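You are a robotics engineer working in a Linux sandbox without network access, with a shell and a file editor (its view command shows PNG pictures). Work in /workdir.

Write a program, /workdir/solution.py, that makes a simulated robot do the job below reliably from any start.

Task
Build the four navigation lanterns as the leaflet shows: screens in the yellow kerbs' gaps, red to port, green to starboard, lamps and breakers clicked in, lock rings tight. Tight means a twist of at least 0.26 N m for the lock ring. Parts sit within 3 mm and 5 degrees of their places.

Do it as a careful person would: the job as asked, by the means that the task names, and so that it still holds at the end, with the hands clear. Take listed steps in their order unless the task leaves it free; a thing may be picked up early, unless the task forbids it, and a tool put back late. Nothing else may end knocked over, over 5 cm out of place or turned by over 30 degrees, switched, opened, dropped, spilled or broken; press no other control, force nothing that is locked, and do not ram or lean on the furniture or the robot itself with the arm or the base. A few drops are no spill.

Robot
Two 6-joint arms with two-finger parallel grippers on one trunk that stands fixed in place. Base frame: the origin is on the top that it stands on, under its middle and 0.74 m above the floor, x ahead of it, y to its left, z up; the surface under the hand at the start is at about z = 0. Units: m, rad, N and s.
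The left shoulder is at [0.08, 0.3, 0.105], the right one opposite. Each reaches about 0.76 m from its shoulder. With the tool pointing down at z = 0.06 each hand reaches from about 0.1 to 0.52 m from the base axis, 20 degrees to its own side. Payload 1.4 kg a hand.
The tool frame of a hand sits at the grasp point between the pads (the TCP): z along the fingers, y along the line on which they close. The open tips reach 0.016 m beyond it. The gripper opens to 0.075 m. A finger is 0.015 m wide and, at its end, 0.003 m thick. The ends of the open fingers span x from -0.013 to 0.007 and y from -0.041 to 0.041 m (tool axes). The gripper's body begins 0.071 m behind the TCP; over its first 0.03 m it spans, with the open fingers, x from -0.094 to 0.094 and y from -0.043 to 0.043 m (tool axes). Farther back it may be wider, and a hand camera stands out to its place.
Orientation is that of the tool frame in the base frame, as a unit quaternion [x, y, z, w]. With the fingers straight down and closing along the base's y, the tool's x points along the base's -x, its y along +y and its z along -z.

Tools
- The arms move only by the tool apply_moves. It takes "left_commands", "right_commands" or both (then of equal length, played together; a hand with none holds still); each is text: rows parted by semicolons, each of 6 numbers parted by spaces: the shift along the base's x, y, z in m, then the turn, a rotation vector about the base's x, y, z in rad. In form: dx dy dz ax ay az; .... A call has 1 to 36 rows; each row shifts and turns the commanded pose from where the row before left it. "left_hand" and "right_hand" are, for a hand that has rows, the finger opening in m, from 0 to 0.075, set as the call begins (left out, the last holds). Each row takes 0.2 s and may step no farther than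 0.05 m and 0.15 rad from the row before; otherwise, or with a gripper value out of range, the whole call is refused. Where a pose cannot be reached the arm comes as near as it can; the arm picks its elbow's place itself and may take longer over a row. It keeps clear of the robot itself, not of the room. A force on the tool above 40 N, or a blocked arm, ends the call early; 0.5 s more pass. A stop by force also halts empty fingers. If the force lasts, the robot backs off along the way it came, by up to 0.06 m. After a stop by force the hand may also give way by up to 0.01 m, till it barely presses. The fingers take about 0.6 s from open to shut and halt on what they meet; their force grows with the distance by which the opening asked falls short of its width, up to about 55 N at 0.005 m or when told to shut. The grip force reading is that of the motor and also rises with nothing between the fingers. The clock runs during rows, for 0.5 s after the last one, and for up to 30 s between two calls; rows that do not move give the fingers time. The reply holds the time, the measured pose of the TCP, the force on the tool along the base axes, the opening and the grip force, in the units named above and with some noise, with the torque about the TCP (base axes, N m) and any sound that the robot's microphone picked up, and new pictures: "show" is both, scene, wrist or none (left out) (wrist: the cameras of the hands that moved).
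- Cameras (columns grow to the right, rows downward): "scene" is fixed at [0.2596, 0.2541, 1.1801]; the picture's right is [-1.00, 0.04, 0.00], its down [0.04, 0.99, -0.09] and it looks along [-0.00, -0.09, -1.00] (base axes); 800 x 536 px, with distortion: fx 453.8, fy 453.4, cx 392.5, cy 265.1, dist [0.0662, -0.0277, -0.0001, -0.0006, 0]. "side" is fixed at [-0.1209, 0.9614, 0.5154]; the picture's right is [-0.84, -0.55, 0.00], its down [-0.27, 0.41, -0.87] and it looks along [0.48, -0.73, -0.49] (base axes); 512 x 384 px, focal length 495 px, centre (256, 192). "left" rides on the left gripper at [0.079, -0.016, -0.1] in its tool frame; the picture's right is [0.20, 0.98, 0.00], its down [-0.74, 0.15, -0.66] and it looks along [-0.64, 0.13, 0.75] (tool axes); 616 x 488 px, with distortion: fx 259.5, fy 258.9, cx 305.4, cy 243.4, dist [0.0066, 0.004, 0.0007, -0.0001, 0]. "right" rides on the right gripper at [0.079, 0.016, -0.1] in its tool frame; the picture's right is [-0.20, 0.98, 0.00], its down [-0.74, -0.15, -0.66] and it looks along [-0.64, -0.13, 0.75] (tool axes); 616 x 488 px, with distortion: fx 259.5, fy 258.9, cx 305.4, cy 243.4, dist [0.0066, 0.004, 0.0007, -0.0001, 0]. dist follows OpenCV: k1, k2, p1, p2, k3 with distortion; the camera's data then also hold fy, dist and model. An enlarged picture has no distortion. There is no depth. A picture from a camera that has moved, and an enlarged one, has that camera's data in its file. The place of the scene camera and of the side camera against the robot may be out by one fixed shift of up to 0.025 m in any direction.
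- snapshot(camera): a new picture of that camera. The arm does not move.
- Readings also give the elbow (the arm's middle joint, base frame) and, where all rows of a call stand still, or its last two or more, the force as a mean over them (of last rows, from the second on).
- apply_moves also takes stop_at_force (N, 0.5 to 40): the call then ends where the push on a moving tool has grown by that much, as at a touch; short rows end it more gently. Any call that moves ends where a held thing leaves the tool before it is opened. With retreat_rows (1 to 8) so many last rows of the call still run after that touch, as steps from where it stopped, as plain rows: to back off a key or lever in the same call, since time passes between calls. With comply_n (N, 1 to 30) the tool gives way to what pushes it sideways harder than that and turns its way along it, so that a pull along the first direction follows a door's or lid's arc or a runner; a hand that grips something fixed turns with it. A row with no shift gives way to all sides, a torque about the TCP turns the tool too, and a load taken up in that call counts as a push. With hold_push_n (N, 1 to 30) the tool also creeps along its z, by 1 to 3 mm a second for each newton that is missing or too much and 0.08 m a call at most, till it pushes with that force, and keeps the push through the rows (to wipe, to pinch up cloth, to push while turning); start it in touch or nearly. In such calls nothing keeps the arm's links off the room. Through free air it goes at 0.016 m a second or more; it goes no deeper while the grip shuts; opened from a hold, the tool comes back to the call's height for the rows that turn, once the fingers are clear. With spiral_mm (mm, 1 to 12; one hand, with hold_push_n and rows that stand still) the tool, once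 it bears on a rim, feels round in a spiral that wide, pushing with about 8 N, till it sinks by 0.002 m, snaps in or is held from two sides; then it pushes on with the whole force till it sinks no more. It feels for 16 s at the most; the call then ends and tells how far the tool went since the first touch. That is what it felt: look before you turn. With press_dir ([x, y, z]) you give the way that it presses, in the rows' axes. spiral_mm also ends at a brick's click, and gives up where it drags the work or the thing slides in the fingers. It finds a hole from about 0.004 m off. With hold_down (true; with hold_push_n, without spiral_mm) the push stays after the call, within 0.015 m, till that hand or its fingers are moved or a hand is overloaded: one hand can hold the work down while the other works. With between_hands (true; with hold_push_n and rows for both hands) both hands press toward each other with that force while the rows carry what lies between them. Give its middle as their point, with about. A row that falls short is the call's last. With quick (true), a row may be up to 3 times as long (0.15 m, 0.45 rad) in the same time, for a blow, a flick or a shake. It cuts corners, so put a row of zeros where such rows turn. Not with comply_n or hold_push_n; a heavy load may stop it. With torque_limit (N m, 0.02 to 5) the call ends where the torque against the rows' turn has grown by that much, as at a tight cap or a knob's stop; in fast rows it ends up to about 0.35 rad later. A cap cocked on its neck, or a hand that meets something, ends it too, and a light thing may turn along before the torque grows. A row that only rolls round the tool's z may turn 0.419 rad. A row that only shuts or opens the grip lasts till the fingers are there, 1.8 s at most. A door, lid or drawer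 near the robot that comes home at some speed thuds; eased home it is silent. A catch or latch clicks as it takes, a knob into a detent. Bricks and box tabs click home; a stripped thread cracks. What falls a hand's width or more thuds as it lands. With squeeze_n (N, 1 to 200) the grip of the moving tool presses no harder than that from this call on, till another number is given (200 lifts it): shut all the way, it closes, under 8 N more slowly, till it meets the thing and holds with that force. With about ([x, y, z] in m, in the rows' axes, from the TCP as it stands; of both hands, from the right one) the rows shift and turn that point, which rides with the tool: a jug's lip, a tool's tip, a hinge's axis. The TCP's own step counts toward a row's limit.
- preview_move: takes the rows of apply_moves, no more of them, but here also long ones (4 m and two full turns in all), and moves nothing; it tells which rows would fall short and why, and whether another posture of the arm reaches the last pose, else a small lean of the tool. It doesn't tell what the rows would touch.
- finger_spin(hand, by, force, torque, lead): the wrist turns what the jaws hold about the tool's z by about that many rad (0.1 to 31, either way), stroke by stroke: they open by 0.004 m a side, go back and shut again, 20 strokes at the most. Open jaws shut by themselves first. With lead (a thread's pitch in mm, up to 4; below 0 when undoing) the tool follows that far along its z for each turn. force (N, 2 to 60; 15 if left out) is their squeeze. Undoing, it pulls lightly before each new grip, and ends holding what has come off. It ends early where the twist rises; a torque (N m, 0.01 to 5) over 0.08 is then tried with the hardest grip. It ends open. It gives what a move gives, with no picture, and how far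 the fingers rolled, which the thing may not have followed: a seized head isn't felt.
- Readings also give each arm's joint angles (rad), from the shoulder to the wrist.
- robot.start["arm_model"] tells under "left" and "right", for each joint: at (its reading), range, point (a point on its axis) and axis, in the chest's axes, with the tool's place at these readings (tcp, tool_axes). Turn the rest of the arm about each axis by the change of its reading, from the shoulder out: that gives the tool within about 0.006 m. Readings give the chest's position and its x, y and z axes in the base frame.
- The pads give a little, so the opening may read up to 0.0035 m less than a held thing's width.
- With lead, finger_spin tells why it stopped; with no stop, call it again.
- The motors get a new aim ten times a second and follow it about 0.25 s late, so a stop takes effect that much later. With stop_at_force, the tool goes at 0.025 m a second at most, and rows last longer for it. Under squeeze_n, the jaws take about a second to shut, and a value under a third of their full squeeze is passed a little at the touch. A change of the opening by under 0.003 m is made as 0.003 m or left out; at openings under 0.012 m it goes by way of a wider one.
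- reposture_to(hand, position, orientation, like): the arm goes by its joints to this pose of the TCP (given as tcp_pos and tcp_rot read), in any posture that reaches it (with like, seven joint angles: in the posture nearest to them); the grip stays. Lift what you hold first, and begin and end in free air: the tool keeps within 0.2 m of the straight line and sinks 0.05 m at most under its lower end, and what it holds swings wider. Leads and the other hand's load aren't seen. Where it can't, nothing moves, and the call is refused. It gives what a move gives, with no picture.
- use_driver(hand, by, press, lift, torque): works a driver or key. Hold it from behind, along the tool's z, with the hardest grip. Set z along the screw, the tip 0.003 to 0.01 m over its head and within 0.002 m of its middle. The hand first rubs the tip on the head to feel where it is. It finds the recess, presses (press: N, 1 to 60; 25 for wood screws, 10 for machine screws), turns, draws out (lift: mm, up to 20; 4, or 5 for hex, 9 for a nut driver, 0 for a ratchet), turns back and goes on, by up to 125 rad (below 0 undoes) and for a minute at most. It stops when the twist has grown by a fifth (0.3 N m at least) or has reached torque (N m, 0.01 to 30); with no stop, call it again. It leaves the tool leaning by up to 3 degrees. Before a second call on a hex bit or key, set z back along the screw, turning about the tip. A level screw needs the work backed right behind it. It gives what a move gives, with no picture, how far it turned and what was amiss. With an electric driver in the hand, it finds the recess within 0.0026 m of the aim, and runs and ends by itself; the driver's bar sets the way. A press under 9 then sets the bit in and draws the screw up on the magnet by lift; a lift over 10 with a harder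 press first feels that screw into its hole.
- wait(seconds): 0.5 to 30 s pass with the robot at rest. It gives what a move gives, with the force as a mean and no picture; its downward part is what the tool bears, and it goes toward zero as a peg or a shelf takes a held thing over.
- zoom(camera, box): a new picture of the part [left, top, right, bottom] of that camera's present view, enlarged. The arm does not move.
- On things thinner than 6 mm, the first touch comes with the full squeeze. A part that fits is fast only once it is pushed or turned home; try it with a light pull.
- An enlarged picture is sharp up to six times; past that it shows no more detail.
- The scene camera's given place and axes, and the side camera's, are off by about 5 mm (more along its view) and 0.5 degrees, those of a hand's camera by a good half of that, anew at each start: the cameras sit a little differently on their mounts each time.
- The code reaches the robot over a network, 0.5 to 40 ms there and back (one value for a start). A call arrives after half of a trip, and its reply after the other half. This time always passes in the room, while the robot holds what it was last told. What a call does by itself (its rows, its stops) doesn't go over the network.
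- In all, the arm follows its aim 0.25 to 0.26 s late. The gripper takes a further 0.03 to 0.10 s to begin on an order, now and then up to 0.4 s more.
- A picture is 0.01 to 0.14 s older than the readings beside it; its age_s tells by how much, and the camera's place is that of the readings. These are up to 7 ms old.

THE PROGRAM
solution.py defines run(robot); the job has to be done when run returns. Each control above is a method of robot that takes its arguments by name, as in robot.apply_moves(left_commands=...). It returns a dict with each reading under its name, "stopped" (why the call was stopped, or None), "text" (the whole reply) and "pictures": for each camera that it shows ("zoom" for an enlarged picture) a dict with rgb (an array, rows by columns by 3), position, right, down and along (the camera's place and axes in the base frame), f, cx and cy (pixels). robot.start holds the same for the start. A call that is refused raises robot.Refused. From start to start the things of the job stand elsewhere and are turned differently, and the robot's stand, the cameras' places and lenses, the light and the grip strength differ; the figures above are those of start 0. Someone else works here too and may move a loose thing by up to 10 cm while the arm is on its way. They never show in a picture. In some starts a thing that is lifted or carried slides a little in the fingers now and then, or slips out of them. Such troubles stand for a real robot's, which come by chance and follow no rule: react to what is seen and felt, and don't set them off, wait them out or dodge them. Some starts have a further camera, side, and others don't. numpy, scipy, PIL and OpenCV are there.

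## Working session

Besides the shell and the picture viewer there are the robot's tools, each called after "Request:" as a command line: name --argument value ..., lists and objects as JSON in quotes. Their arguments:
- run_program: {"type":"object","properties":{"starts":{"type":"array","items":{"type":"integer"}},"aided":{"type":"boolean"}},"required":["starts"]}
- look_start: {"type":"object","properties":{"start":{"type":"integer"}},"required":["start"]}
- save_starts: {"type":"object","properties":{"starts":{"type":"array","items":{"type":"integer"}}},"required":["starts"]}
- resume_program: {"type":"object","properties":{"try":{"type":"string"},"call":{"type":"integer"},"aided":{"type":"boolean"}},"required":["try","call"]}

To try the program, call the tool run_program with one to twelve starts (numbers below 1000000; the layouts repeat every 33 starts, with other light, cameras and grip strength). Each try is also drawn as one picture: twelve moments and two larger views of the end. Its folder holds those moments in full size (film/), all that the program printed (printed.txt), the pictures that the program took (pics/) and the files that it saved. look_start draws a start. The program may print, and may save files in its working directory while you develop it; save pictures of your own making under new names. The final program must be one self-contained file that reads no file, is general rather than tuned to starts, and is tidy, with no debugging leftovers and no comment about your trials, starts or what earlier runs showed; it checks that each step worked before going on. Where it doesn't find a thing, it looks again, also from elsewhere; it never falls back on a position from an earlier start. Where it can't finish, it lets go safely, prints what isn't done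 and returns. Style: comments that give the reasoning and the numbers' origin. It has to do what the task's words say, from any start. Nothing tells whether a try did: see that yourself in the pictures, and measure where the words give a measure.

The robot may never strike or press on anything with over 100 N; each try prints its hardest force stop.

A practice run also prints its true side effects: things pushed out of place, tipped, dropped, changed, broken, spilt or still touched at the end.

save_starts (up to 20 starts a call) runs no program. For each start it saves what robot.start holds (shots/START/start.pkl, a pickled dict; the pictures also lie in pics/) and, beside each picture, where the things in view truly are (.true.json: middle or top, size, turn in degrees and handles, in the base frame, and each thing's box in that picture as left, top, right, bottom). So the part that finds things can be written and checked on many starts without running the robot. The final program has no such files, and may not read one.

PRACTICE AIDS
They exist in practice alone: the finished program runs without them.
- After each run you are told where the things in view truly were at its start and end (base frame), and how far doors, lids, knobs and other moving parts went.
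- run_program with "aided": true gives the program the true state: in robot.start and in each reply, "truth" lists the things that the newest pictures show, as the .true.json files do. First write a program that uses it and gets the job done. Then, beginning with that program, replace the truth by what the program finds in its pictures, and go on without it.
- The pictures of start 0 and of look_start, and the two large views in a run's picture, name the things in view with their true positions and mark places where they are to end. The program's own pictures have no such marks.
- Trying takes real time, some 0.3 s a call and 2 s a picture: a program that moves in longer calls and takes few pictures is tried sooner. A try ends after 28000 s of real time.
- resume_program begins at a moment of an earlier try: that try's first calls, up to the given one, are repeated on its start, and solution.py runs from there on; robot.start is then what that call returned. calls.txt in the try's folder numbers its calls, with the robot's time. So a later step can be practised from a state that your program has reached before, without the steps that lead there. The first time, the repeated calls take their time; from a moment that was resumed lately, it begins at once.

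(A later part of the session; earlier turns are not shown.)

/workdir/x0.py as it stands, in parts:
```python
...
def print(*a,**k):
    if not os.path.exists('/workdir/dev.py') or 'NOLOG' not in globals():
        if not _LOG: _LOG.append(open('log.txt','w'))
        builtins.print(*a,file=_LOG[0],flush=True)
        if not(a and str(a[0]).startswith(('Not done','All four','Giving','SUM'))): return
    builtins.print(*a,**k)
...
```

```bash
cd /workdir && cat > t31.py <<'EOF'
import sys,re
for f in sys.argv[1:]:
    cur=None
    for l in open(f):
        l=l.rstrip()
        if l.startswith('TRY'): cur=[l[4:],[]]
        elif cur and l.startswith('   down'): cur[1].append('d'+l.split('[')[1].split()[2])
        elif cur and l.startswith('   feel'): cur[1].append(l.split('[')[1].split()[2])
        elif cur and l.startswith('RESULT'): res=l[7:]
        elif cur and l.startswith('   in seat'): print(cur[0],' '.join(cur[1]),'=>',' '.join(res.replace('[','').split()[:2]),'| z',l.split('[')[1].split()[2], ' '.join(l.split('[')[1].split()[3:]));cur=None
        elif not l.startswith(' ') or l.startswith(('   press','   seated','   lag','   !!')): print(l[:150])
EOF
python t31.py runs/018_start24/log.txt
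```

```text
   lag right [-0.9  1.3  0.2 -0.2  0.1  0.9]
bar [ 325.0 -155.1   19.3   -0.0    0.0    0.1] 0.9
bar [ 324.9 -155.1    0.3   -0.0    0.0    0.1] 0.92
   lag right [-2.1  1.5 -0.9  0.1  0.3 -0.8]
   lag right [ 2.3 -1.0 -1.9  0.0 -0.7 -0.8]
== port breaker t=125 cpu=22
   lag right [-0.5 -1.0  1.1  0.1  0.5 -0.8]
port breaker [0.0 0.0] 0.0 d2.8 d-1.7 => 0.0 0.0 | z -1.9 0.2 1.3 0.1]
port breaker [0.3 2.6] 0.0 d5.1 -5.9 d-2.0 => 0.6 0.0 | z -1.8 -0.2 1.0 -0.3]
port breaker [-1.4  1.0] -0.0 d3.3 d3.0 -5.5 => 1.1 -0.1 | z -2.4 -0.4 1.4 -0.6]
port breaker [-2.4 -1.0] 0.0 d3.3 d-0.9 => -2.4 -1.0 | z 0.0 0.4 1.4 -0.3]
port breaker [-0.2 -1.7] -0.0 d6.4 0.0 -0.4 -0.2 -0.2 -0.3 -0.3 -0.4 -4.1 d-0.4 => 4.6 -2.2 | z -1.0 -0.1 -5.0 -0.5]
port breaker [ 2.1 -1.6] -0.0 d3.4 d-0.7 => 2.1 -1.6 | z -0.4 0.5 2.2 0.3]
port breaker [1.6 0.7] 0.0 d6.9 -0.4 -0.4 -0.4 -0.2 -5.0 d0.2 => 5.5 -1.9 | z -1.4 -0.7 -4.2 -0.9]
   seated #43 c168 0.9 71 [-1.1  0.1  1.5 -0.2  1.2 -4.4] [0.9, 0.87]
   press 12 [-1.2 -0.4 -0.9 -0.2  0.5 -0.2] [2.2, 2.8, 11.5]
   !! c173 heard: snap
   press 16 [-2.1 -0.1 -2.5  0.0  0.7 -0.0] [3.6, 2.0, 15.7]
== masthead lamp t=337 cpu=25
masthead lamp [0.0 0.0] -0.0 d9.3 d0.5 => 0.0 0.0 | z 0.8 -0.4 0.9 0.0]
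masthead lamp [0.3 2.6] 0.0 d13.2 -1.1 -5.6 d0.4 => -0.7 0.3 | z 0.5 0.7 0.7 -0.0]
masthead lamp [-1.4  1.0] -0.0 d14.3 -0.5 -0.5 -0.4 -0.6 -0.5 -0.6 -1.0 -1.4 -1.3 -5.5 d7.5 -0.3 -4.0 => None | z 2.8 -0.3 -1.2 0.0]
masthead lamp [-2.4 -1.0] 0.0 d9.3 d7.6 -4.3 => None | z 2.8 -1.1 -1.4 -0.0]
masthead lamp [-0.2 -1.7] 0.0 d9.0 d6.9 -5.1 => -0.5 -1.5 | z 1.7 0.9 0.4 -0.0]
masthead lamp [ 2.1 -1.6] -0.0 d13.9 0.3 0.2 -0.0 0.1 -0.0 -0.1 -0.0 0.5 0.4 0.0 => None | z 13.5 -1.2 -3.4 -0.0]
masthead lamp [1.6 0.7] 0.0 d13.2 -5.2 d7.4 -5.2 => -0.5 -1.0 | z 2.2 0.8 0.3 -0.0]
   seated #69 c294 0.82 115 [ 0.1  0.6  4.7  1.1 -5.0 -0.0] [0.82, 0.77]
   seated #71 c296 0.81 117 [-0.3 -0.1  4.2  0.9 -4.0 -0.0] [0.81, 0.79]
   seated #76 c317 0.89 117 [ 0.7 -0.9  2.5  0.1 -2.7 -0.0] [0.89, 0.9]
   press 12 [ 1.0 -5.4 -0.9 -1.3 -1.9 -0.5] [-0.6, 0.3, 7.4]
   press 16 [ -5.1 -12.8 -22.0  -4.1   2.2  -0.6] [-0.6, -0.9, 0.8]
masthead lamp: the part does not click in
== masthead narrow screen t=635 cpu=36
masthead narrow screen [0.0 0.0] -0.0 d-0.0 d-0.4 => 0.0 0.0 | z -0.1 0.1 -0.1 0.2]
masthead narrow screen [0.3 2.6] -0.3 d4.7 -5.7 d-0.4 => -1.2 2.4 | z -0.2 -0.3 -0.1 -0.6]
masthead narrow screen [-1.4  1.0] -2.2 d-0.1 d-0.3 => -1.4 1.0 | z -0.3 -0.0 -0.1 -2.4]
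masthead narrow screen [-2.4 -1.0] -0.6 d0.1 d-0.3 => -2.4 -1.0 | z -0.2 -0.0 -0.3 -0.8]
masthead narrow screen [-0.2 -1.7] -1.8 d4.7 -5.5 d-0.5 => -0.8 -1.0 | z -0.3 -0.0 -0.3 -1.9]
masthead narrow screen [ 2.1 -1.6] -1.4 d5.7 -5.3 d0.5 => 0.6 -0.7 | z 0.9 -0.7 -0.2 -1.7]
masthead narrow screen [1.6 0.7] 1.5 d4.8 -5.6 d-0.1 => 0.7 0.9 | z 0.1 -0.3 -0.4 1.2]
   seated #102 c431 0.65 114 [ 0.3 -2.4 -0.1 -1.3  5.5  5.3] [0.65, 0.67]
   seated #104 c433 0.63 114 [-0.5 -2.8  0.1 -1.3  5.8  5.6] [0.63, 0.62]
   seated #109 c455 0.98 114 [ 1.1 -0.1  0.2  0.0 -0.4 -0.0] [0.98, 0.63]
== masthead lens t=836 cpu=38
   lag left [ 7.5  2.2 -2.5  0.1  0.1 -0.0]
masthead lens [0.0 0.0] -0.0 d31.4 d3.3 -2.8 d0.2 => 0.9 -0.9 | z 0.3 -0.2 -0.1 -0.0]
masthead lens [0.3 2.6] -0.0 d30.6 d5.6 -4.8 d0.5 => -0.9 -0.2 | z 1.7 0.8 1.1 -0.0]
masthead lens [-1.4  1.0] 0.0 d31.1 d5.2 -4.5 d0.5 => -1.2 -0.3 | z 0.8 0.2 0.7 -0.0]
masthead lens [-2.4 -1.0] 0.0 d29.4 d5.2 -0.0 -4.6 d0.6 => -2.2 -0.9 | z 0.6 0.4 0.1 0.0]
masthead lens [-0.2 -1.7] 0.0 d32.8 d2.5 d0.3 => -0.2 -1.7 | z 1.1 1.1 0.8 -0.0]
masthead lens [ 2.1 -1.6] 0.0 d30.9 d4.7 -0.3 -0.5 -0.5 -0.5 -4.5 d-0.1 => 0.3 -1.8 | z 1.1 1.2 1.3 -0.0]
masthead lens [1.6 0.7] -0.0 d29.9 d2.0 d0.1 => 1.6 0.7 | z 0.0 -0.0 -0.0 -0.0]
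   seated #135 c575 0.89 318 [-1.3  0.4  0.5  0.3 -0.1 -0.0] [0.89, 0.88]
== starboard wide screen t=1042 cpu=40
   lag right [ 1.6 -0.6  4.4  0.7 -0.5 -0.0]
starboard wide screen [0.0 0.0] -0.0 d5.1 -3.5 d0.3 => -1.6 -0.2 | z 0.3 0.1 -0.0 -0.3]
starboard wide screen [0.3 2.6] 2.8 d5.2 -4.1 d0.1 => -1.6 0.6 | z 0.2 -0.2 -0.0 2.7]
starboard wide screen [-1.4  1.0] 0.1 d1.1 d0.0 => -1.4 1.0 | z -0.0 -0.1 -0.3 -0.2]
starboard wide screen [-2.4 -1.0] -2.3 d4.9 -3.5 d0.4 => -2.4 -0.6 | z 0.3 0.3 -0.3 -2.3]
starboard wide screen [-0.2 -1.7] 0.7 d5.5 -0.2 -0.3 0.1 -0.0 -0.2 -0.2 -0.1 -0.0 0.1 -3.6 d0.8 => -1.6 -1.3 | z 0.8 0.8 -0.3 0.5]
starboard wide screen [ 2.1 -1.6] 1.7 d5.1 -0.1 -0.2 -0.2 -0.1 -0.2 -0.1 -0.2 -0.1 -0.1 0.0 => None | z 5.2 0.1 -0.6 1.4]
starboard wide screen [1.6 0.7] 0.7 d4.9 -0.2 -0.2 -0.2 0.0 0.2 -0.3 -0.3 -0.1 -0.2 -0.0 => None | z 5.1 0.2 -1.0 0.3]
   seated #163 c717 0.92 218 [ 0.6  0.5 -0.1 -0.0 -0.2 -0.2] [0.92, 0.92]
== starboard lens t=1377 cpu=56
starboard lens [0.0 0.0] 0.0 d31.6 d3.3 -2.9 d0.1 => -1.2 -0.9 | z -0.2 -0.0 -0.3 -0.0]
starboard lens [0.3 2.6] -0.0 d35.3 -0.3 -0.8 -1.4 -1.5 -1.7 -5.2 d2.0 d0.1 => 0.3 2.6 | z -0.1 -0.2 0.1 0.0]
starboard lens [-1.4  1.0] 0.0 d30.4 d1.8 d-0.1 => -1.4 1.0 | z -0.2 -0.0 -0.5 -0.0]
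starboard lens [-2.4 -1.0] -0.0 d35.9 0.0 -5.1 d1.9 d0.5 => -2.4 -1.0 | z 0.1 0.2 -0.7 -0.0]
starboard lens [-0.2 -1.7] -0.0 d29.9 d1.6 d-0.0 => -0.2 -1.7 | z -0.1 -0.1 -0.4 -0.0]
starboard lens [ 2.1 -1.6] 0.0 d35.6 -0.2 -5.4 d1.7 d0.4 => 2.1 -1.6 | z 0.2 -0.0 0.3 -0.0]
starboard lens [1.6 0.7] 0.0 d35.8 -3.8 d2.5 d0.1 => 1.6 0.7 | z 0.2 -0.2 -0.3 -0.0]
   seated #189 c831 0.92 319 [ 1.4 -1.2  0.5  0.1 -0.6  0.0] [0.92, 0.92]
SUM cpu 58.525352067 1572.1
```

```bash
cd /workdir && awk '/== masthead lamp/,/== masthead narrow/' runs/018_start24/log.txt | grep -v feel | (head -16; echo ...; tail -26); awk '/== starboard wide/,/== starboard lens/' runs/018_start24/log.txt | grep -v feel | head -28
```

```text
== masthead lamp t=337 cpu=25
   white lamp 0.72 [155.5 101.3   8.8] [('R', 40, 50, 18, 0.0, 15.3, 324, -110)]
   locate #44 c178 0.9 143 [-1.1 -4.4 -0.7 -0.6 -0.2 -1.8] 
   at grip [ 0.7  1.1  1.3  0.2  0.1 -0.1]
   gripped 16.8 of 18.0 26.3
   hold #45 c185 0.92 103 [-0.0 -0.1 -1.2  0.1 -0.2  0.7] 
TRY masthead lamp [0.0 0.0] -0.0
   sight #46 c187 0.84 489 [ 0.1 -2.5  0.9  0.3 -0.0  0.0] 
   over [ 0.0 -0.4 -0.2 -0.0  0.1 -0.1]
   down 8.2 [0.1 0.4 9.3 0.1 0.1 0.1]
   down -3.0 [ 0.3 -0.4  0.5 -0.2 -0.3  0.0]
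RESULT [0.0 0.0 0.0 0.0 0.0 0.0]
   hold #47 c192 0.93 97 [-0.0  0.1 -0.3 -0.1 -1.2 -0.7] 
   in seat [-0.3  0.2  0.8 -0.4  0.9  0.0]
   hold #48 c194 0.94 103 [-0.0 -0.1  0.4  0.0  1.2  0.5] 
TRY masthead lamp [0.3 2.6] 0.0
...
eated #76 c317 0.89 117 [ 0.7 -0.9  2.5  0.1 -2.7 -0.0] [0.89, 0.9]
   press 12 [ 1.0 -5.4 -0.9 -1.3 -1.9 -0.5] [-0.6, 0.3, 7.4]
   press 16 [ -5.1 -12.8 -22.0  -4.1   2.2  -0.6] [-0.6, -0.9, 0.8]
masthead lamp: the part does not click in
== masthead narrow screen t=635 cpu=36
== starboard wide screen t=1042 cpu=40
   black wide screen 0.88 [411.0  -2.5  18.0] [('R', 6, 6, 34, 0.0, 8.1, 325, -290)]
   lag right [ 1.6 -0.6  4.4  0.7 -0.5 -0.0]
   locate #136 c578 0.9 228 [ 0.5  2.3 -0.3 -0.2 -0.0  5.3] 
   at grip [ 1.8 -1.4  1.9 -0.2 -0.6 -0.3]
   gripped 32.8 of 33.7 13.2
   hold #137 c586 0.89 190 [ 0.4  0.0 -0.6 -0.1 -0.1 -0.3] 
TRY starboard wide screen [0.0 0.0] -0.0
   sight #138 c588 0.83 314 [ 0.0 -0.8  0.0 -0.1 -0.1 -0.1] 
   over [ 0.2 -0.0  0.2  0.2 -0.0  0.0]
   down 0.4 [ 0.3 -0.5  5.1  0.3 -0.2 -0.2]
   down -3.0 [ 0.6 -0.4  0.3  0.1  0.1 -0.3]
RESULT [-1.6 -0.2  0.0  0.0  0.0  0.0]
   hold #139 c593 0.85 176 [ 0.0  0.0 -0.1  0.0 -0.0 -0.1] 
   in seat [-0.3 -0.3  0.3  0.1 -0.0 -0.3]
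   hold #140 c595 0.87 190 [-0.0 -0.0  0.0 -0.0  0.0  0.1] 
TRY starboard wide screen [0.3 2.6] 2.8
   sight #141 c597 0.84 310 [0.1 0.2 0.0 0.0 0.0 0.1] 
   over [ 0.0 -0.1 -0.2  0.0  0.0  0.0]
   down 0.4 [ 0.8 -0.4  5.2  0.0 -0.3 -0.1]
   down -3.0 [-0.3 -0.4  0.1 -0.1  0.0 -0.2]
RESULT [-1.6  0.6  0.0  0.0  0.0  0.0]
   hold #142 c603 0.88 172 [ 0.0  0.0 -0.1  0.0  0.0 -0.1] 
   in seat [-1.2  0.6  0.2 -0.2 -0.0  2.7]
   hold #143 c605 0.89 190 [-0.0 -0.0  0.0 -0.0  0.0  0.1] 
TRY starboard wide screen [-1.4  1.0] 0.1
   sight #144 c607 0.83 320 [-0.2  0.1  0.2 -0.0 -0.0  0.1] 
   over [-0.2 -0.4 -0.3 -0.3 -0.0  0.0]
```

```bash
cd /workdir && python t31.py runs/018_start25/log.txt | cut -c1-130
```

```text
bar [ 329.3 -139.6   17.0    0.0    0.0   -0.3] 0.94
bar [ 329.2 -139.6    0.2   -0.0    0.0   -0.3] 0.94
== port breaker t=130 cpu=30
port breaker [0.0 0.0] 0.0 d5.5 -4.2 d-0.6 => -0.3 -0.3 | z -3.1 0.0 0.6 -0.1]
port breaker [0.3 2.6] 0.0 d3.2 d1.3 => 0.3 2.6 | z 1.7 0.6 2.7 0.2]
port breaker [-1.4  1.0] -0.0 d3.1 d0.6 => -1.4 1.0 | z 1.8 0.5 2.0 0.3]
port breaker [-2.4 -1.0] 0.0 d3.9 d0.6 => -2.4 -1.0 | z 1.6 0.4 1.9 0.2]
port breaker [-0.2 -1.7] -0.0 d3.6 d0.7 => -0.2 -1.7 | z 2.0 0.7 2.3 0.1]
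port breaker [ 2.1 -1.6] -0.0 d3.0 d-0.9 => 2.1 -1.6 | z -0.1 0.5 2.1 0.2]
port breaker [1.6 0.7] 0.0 d3.7 d-1.4 => 1.6 0.7 | z 0.0 0.0 2.1 -0.5]
   seated #44 c170 0.49 71 [-0.5 -1.9  1.5  1.5  0.8 -2.1] [0.49, 0.44]
   press 12 [ -4.4  -8.2 -23.2  -3.4   2.6  -0.4] [1.1, 1.9, 1.2]
port breaker: the part does not click in
== masthead lamp t=293 cpu=33
gone: ('white lamp', array([0.2, 0.0, 0.0]))
   lag left [-0.4  0.6  0.6  0.4 -0.7  0.1]
masthead lamp [0.0 0.0] -0.0 d13.4 -11.1 d0.1 => -0.9 1.4 | z -0.5 -10.7 6.2 -0.0]
masthead lamp [0.3 2.6] 0.0 d11.7 -0.4 -0.7 -1.2 -0.8 -1.1 -0.7 -1.0 -1.0 -0.6 -0.4 => None | z 12.8 4.6 -2.3 0.0]
masthead lamp [-1.4  1.0] -0.0 d14.8 -1.0 -0.6 -0.6 -1.0 -0.8 -0.9 -1.3 -1.3 -1.6 -0.4 => None | z 14.7 -1.9 1.3 -0.0]
masthead lamp [-2.4 -1.0] 0.0 d14.1 -1.5 -2.3 -6.7 d5.5 -0.5 -0.3 -0.0 -0.3 -0.4 -0.3 -0.2 -0.3 -0.5 -0.4 => None | z 2.1 -0.1 -1.
masthead lamp [-0.2 -1.7] 0.0 d10.8 -1.5 -6.2 d1.4 => -2.5 -4.0 | z 1.7 -0.3 -0.8 -0.0]
masthead lamp [ 2.1 -1.6] -0.0 d12.1 -1.8 -6.9 d0.8 => -2.1 -3.9 | z 0.7 -1.6 1.7 -0.0]
masthead lamp [1.6 0.7] 0.0 d12.0 -1.2 -2.0 -2.0 -3.3 d1.2 => -1.7 -2.9 | z 0.6 -1.4 1.2 -0.0]
   seated #71 c337 0.98 112 [ 0.1 -0.0  0.7  0.6 -0.4 -0.0] [0.98, 0.95]
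   press 12 [-2.4 -2.8 -0.7 -1.8  2.4 -0.0] [-1.4, 1.6, 8.8]
   press 16 [-10.7  -7.9  -4.8  -2.8   4.6  -1.1] [-3.4, 2.1, 8.9]
   press 20 [-12.4  -6.4  -6.3  -3.0   5.5  -1.0] [-4.5, 2.8, 12.9]
   press 24 [-12.5  -6.0  -6.8  -3.5   6.5  -0.7] [-1.1, 1.7, 17.6]
   press 28 [-13.3  -5.2  -7.3  -4.0   7.9  -0.8] [-1.5, 2.7, 20.3]
   press 32 [-14.4  -4.3  -9.6  -4.2   8.3  -0.6] [2.6, 2.2, 23.6]
masthead lamp: the part does not click in
== masthead narrow screen t=676 cpu=50
masthead narrow screen [0.0 0.0] -0.0 d0.2 d0.2 => 0.0 0.0 | z 0.5 -0.2 -0.3 -0.6]
masthead narrow screen [0.3 2.6] -0.3 d4.8 -5.3 d-0.2 => -0.7 1.5 | z -0.2 -0.3 0.6 -0.5]
masthead narrow screen [-1.4  1.0] -2.2 d0.2 d0.3 => -1.4 1.0 | z 0.7 -0.5 0.1 -2.1]
masthead narrow screen [-2.4 -1.0] -0.6 d0.9 d0.7 => -2.4 -1.0 | z 1.4 1.1 0.4 -2.8]
masthead narrow screen [-0.2 -1.7] -1.8 d0.1 d-0.1 => -0.2 -1.7 | z 0.3 0.1 -0.2 -1.5]
masthead narrow screen [ 2.1 -1.6] -1.4 d5.5 -1.6 -5.3 d0.4 => 0.4 -1.5 | z 0.4 0.1 1.5 -1.9]
masthead narrow screen [1.6 0.7] 1.5 d0.5 d0.3 => 1.6 0.7 | z 0.2 0.1 0.9 1.7]
   lag left [-0.7  1.0 -5.7  0.1  0.1  0.5]
   seated #97 c453 0.99 114 [ 1.1  0.4  0.0  0.0 -0.4  0.0] [0.99, 0.71]
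== masthead lens t=834 cpu=53
masthead lens [0.0 0.0] -0.0 d31.4 d3.7 -3.2 d0.4 => 1.3 -1.2 | z 0.5 0.4 0.1 -0.0]
masthead lens [0.3 2.6] -0.0 d30.2 d5.0 -4.5 d-0.0 => 0.2 1.2 | z 0.7 0.5 0.5 0.0]
masthead lens [-1.4  1.0] 0.0 d31.0 d3.0 -2.7 d0.3 => -0.0 -0.4 | z 0.9 0.8 1.0 0.0]
masthead lens [-2.4 -1.0] 0.0 d30.5 d5.0 -0.1 -4.8 d0.1 => -0.7 -1.1 | z 0.8 0.7 0.4 -0.0]
masthead lens [-0.2 -1.7] 0.0 d30.2 d3.5 -3.4 d0.1 => 1.2 -0.9 | z 0.0 0.3 0.1 -0.0]
masthead lens [ 2.1 -1.6] 0.0 d31.4 d5.0 -0.3 -0.3 -4.4 d0.5 => 1.9 -1.4 | z 0.6 0.6 0.1 -0.0]
masthead lens [1.6 0.7] -0.0 d32.2 d1.6 d0.1 => 1.6 0.7 | z 0.6 0.5 0.5 0.0]
   seated #123 c569 0.76 321 [-1.0 -0.3  1.9  0.6  1.4 -0.0] [0.58, 0.76]
== starboard wide screen t=1031 cpu=55
starboard wide screen [0.0 0.0] -0.0 d5.5 -0.2 -0.2 -0.1 0.0 -0.3 -0.2 0.0 0.0 -0.1 -4.6 d0.6 => -1.5 0.0 | z 0.5 0.3 -0.3 -0.4]
starboard wide screen [0.3 2.6] 2.8 d5.5 -4.6 d0.5 => -2.0 1.7 | z 0.3 -0.1 -0.2 2.8]
starboard wide screen [-1.4  1.0] 0.1 d5.2 -3.7 d0.3 => -2.3 0.5 | z 0.4 0.0 -0.4 0.3]
starboard wide screen [-2.4 -1.0] -2.3 d5.1 0.2 0.1 0.2 0.3 0.1 0.3 0.3 -3.8 d0.6 => -2.1 0.3 | z 0.4 0.4 -0.3 -2.1]
starboard wide screen [-0.2 -1.7] 0.7 d5.5 0.1 -0.1 -0.0 -0.1 0.0 -0.0 -0.0 0.2 0.3 0.1 => None | z 5.4 0.1 -0.5 0.2]
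starboard wide screen [ 2.1 -1.6] 1.7 d5.2 -0.1 0.2 -0.2 -0.2 -0.1 0.0 0.2 0.0 -0.1 0.0 => None | z 5.0 -0.1 -0.5 1.2]
starboard wide screen [1.6 0.7] 0.7 d5.2 -0.2 -0.2 0.1 -0.0 -0.1 -0.3 0.0 -5.0 d0.1 => -0.9 0.6 | z 0.3 0.4 -0.1 -0.1]
   seated #157 c780 0.79 223 [-1.7  0.6  1.6  0.1 -0.4  3.8] [0.79, 0.78]
== starboard lens t=1591 cpu=99
starboard lens [0.0 0.0] 0.0 d32.2 d1.9 d-0.0 => 0.0 0.0 | z 0.1 -0.2 -0.3 -0.0]
starboard lens [0.3 2.6] -0.0 d35.2 -4.3 d1.7 d0.3 => 0.3 2.6 | z -0.1 -0.3 -0.4 -0.0]
starboard lens [-1.4  1.0] 0.0 d35.9 -0.1 -0.3 -3.7 d1.2 d0.0 => -1.4 1.0 | z -0.1 0.0 -0.3 -0.0]
starboard lens [-2.4 -1.0] -0.0 d35.6 0.1 0.2 -3.6 d1.8 d-0.0 => -2.4 -1.0 | z -0.2 0.3 -0.7 -0.0]
starboard lens [-0.2 -1.7] -0.0 d30.6 d2.2 d-0.1 => -0.2 -1.7 | z -0.1 0.1 -0.3 -0.0]
starboard lens [ 2.1 -1.6] 0.0 d35.9 -0.1 -0.1 -0.0 -0.0 -0.1 0.2 -3.5 d2.8 -2.4 -2.5 d0.2 => 0.8 -1.3 | z 0.4 0.2 0.0 0.0]
starboard lens [1.6 0.7] 0.0 d31.5 d1.4 d0.2 => 1.6 0.7 | z -0.1 -0.0 -0.1 -0.0]
   seated #183 c894 0.92 320 [ 0.4 -0.6 -0.2  0.2 -0.6 -0.0] [0.92, 0.92]
SUM cpu 101.483434875 1794.5
```

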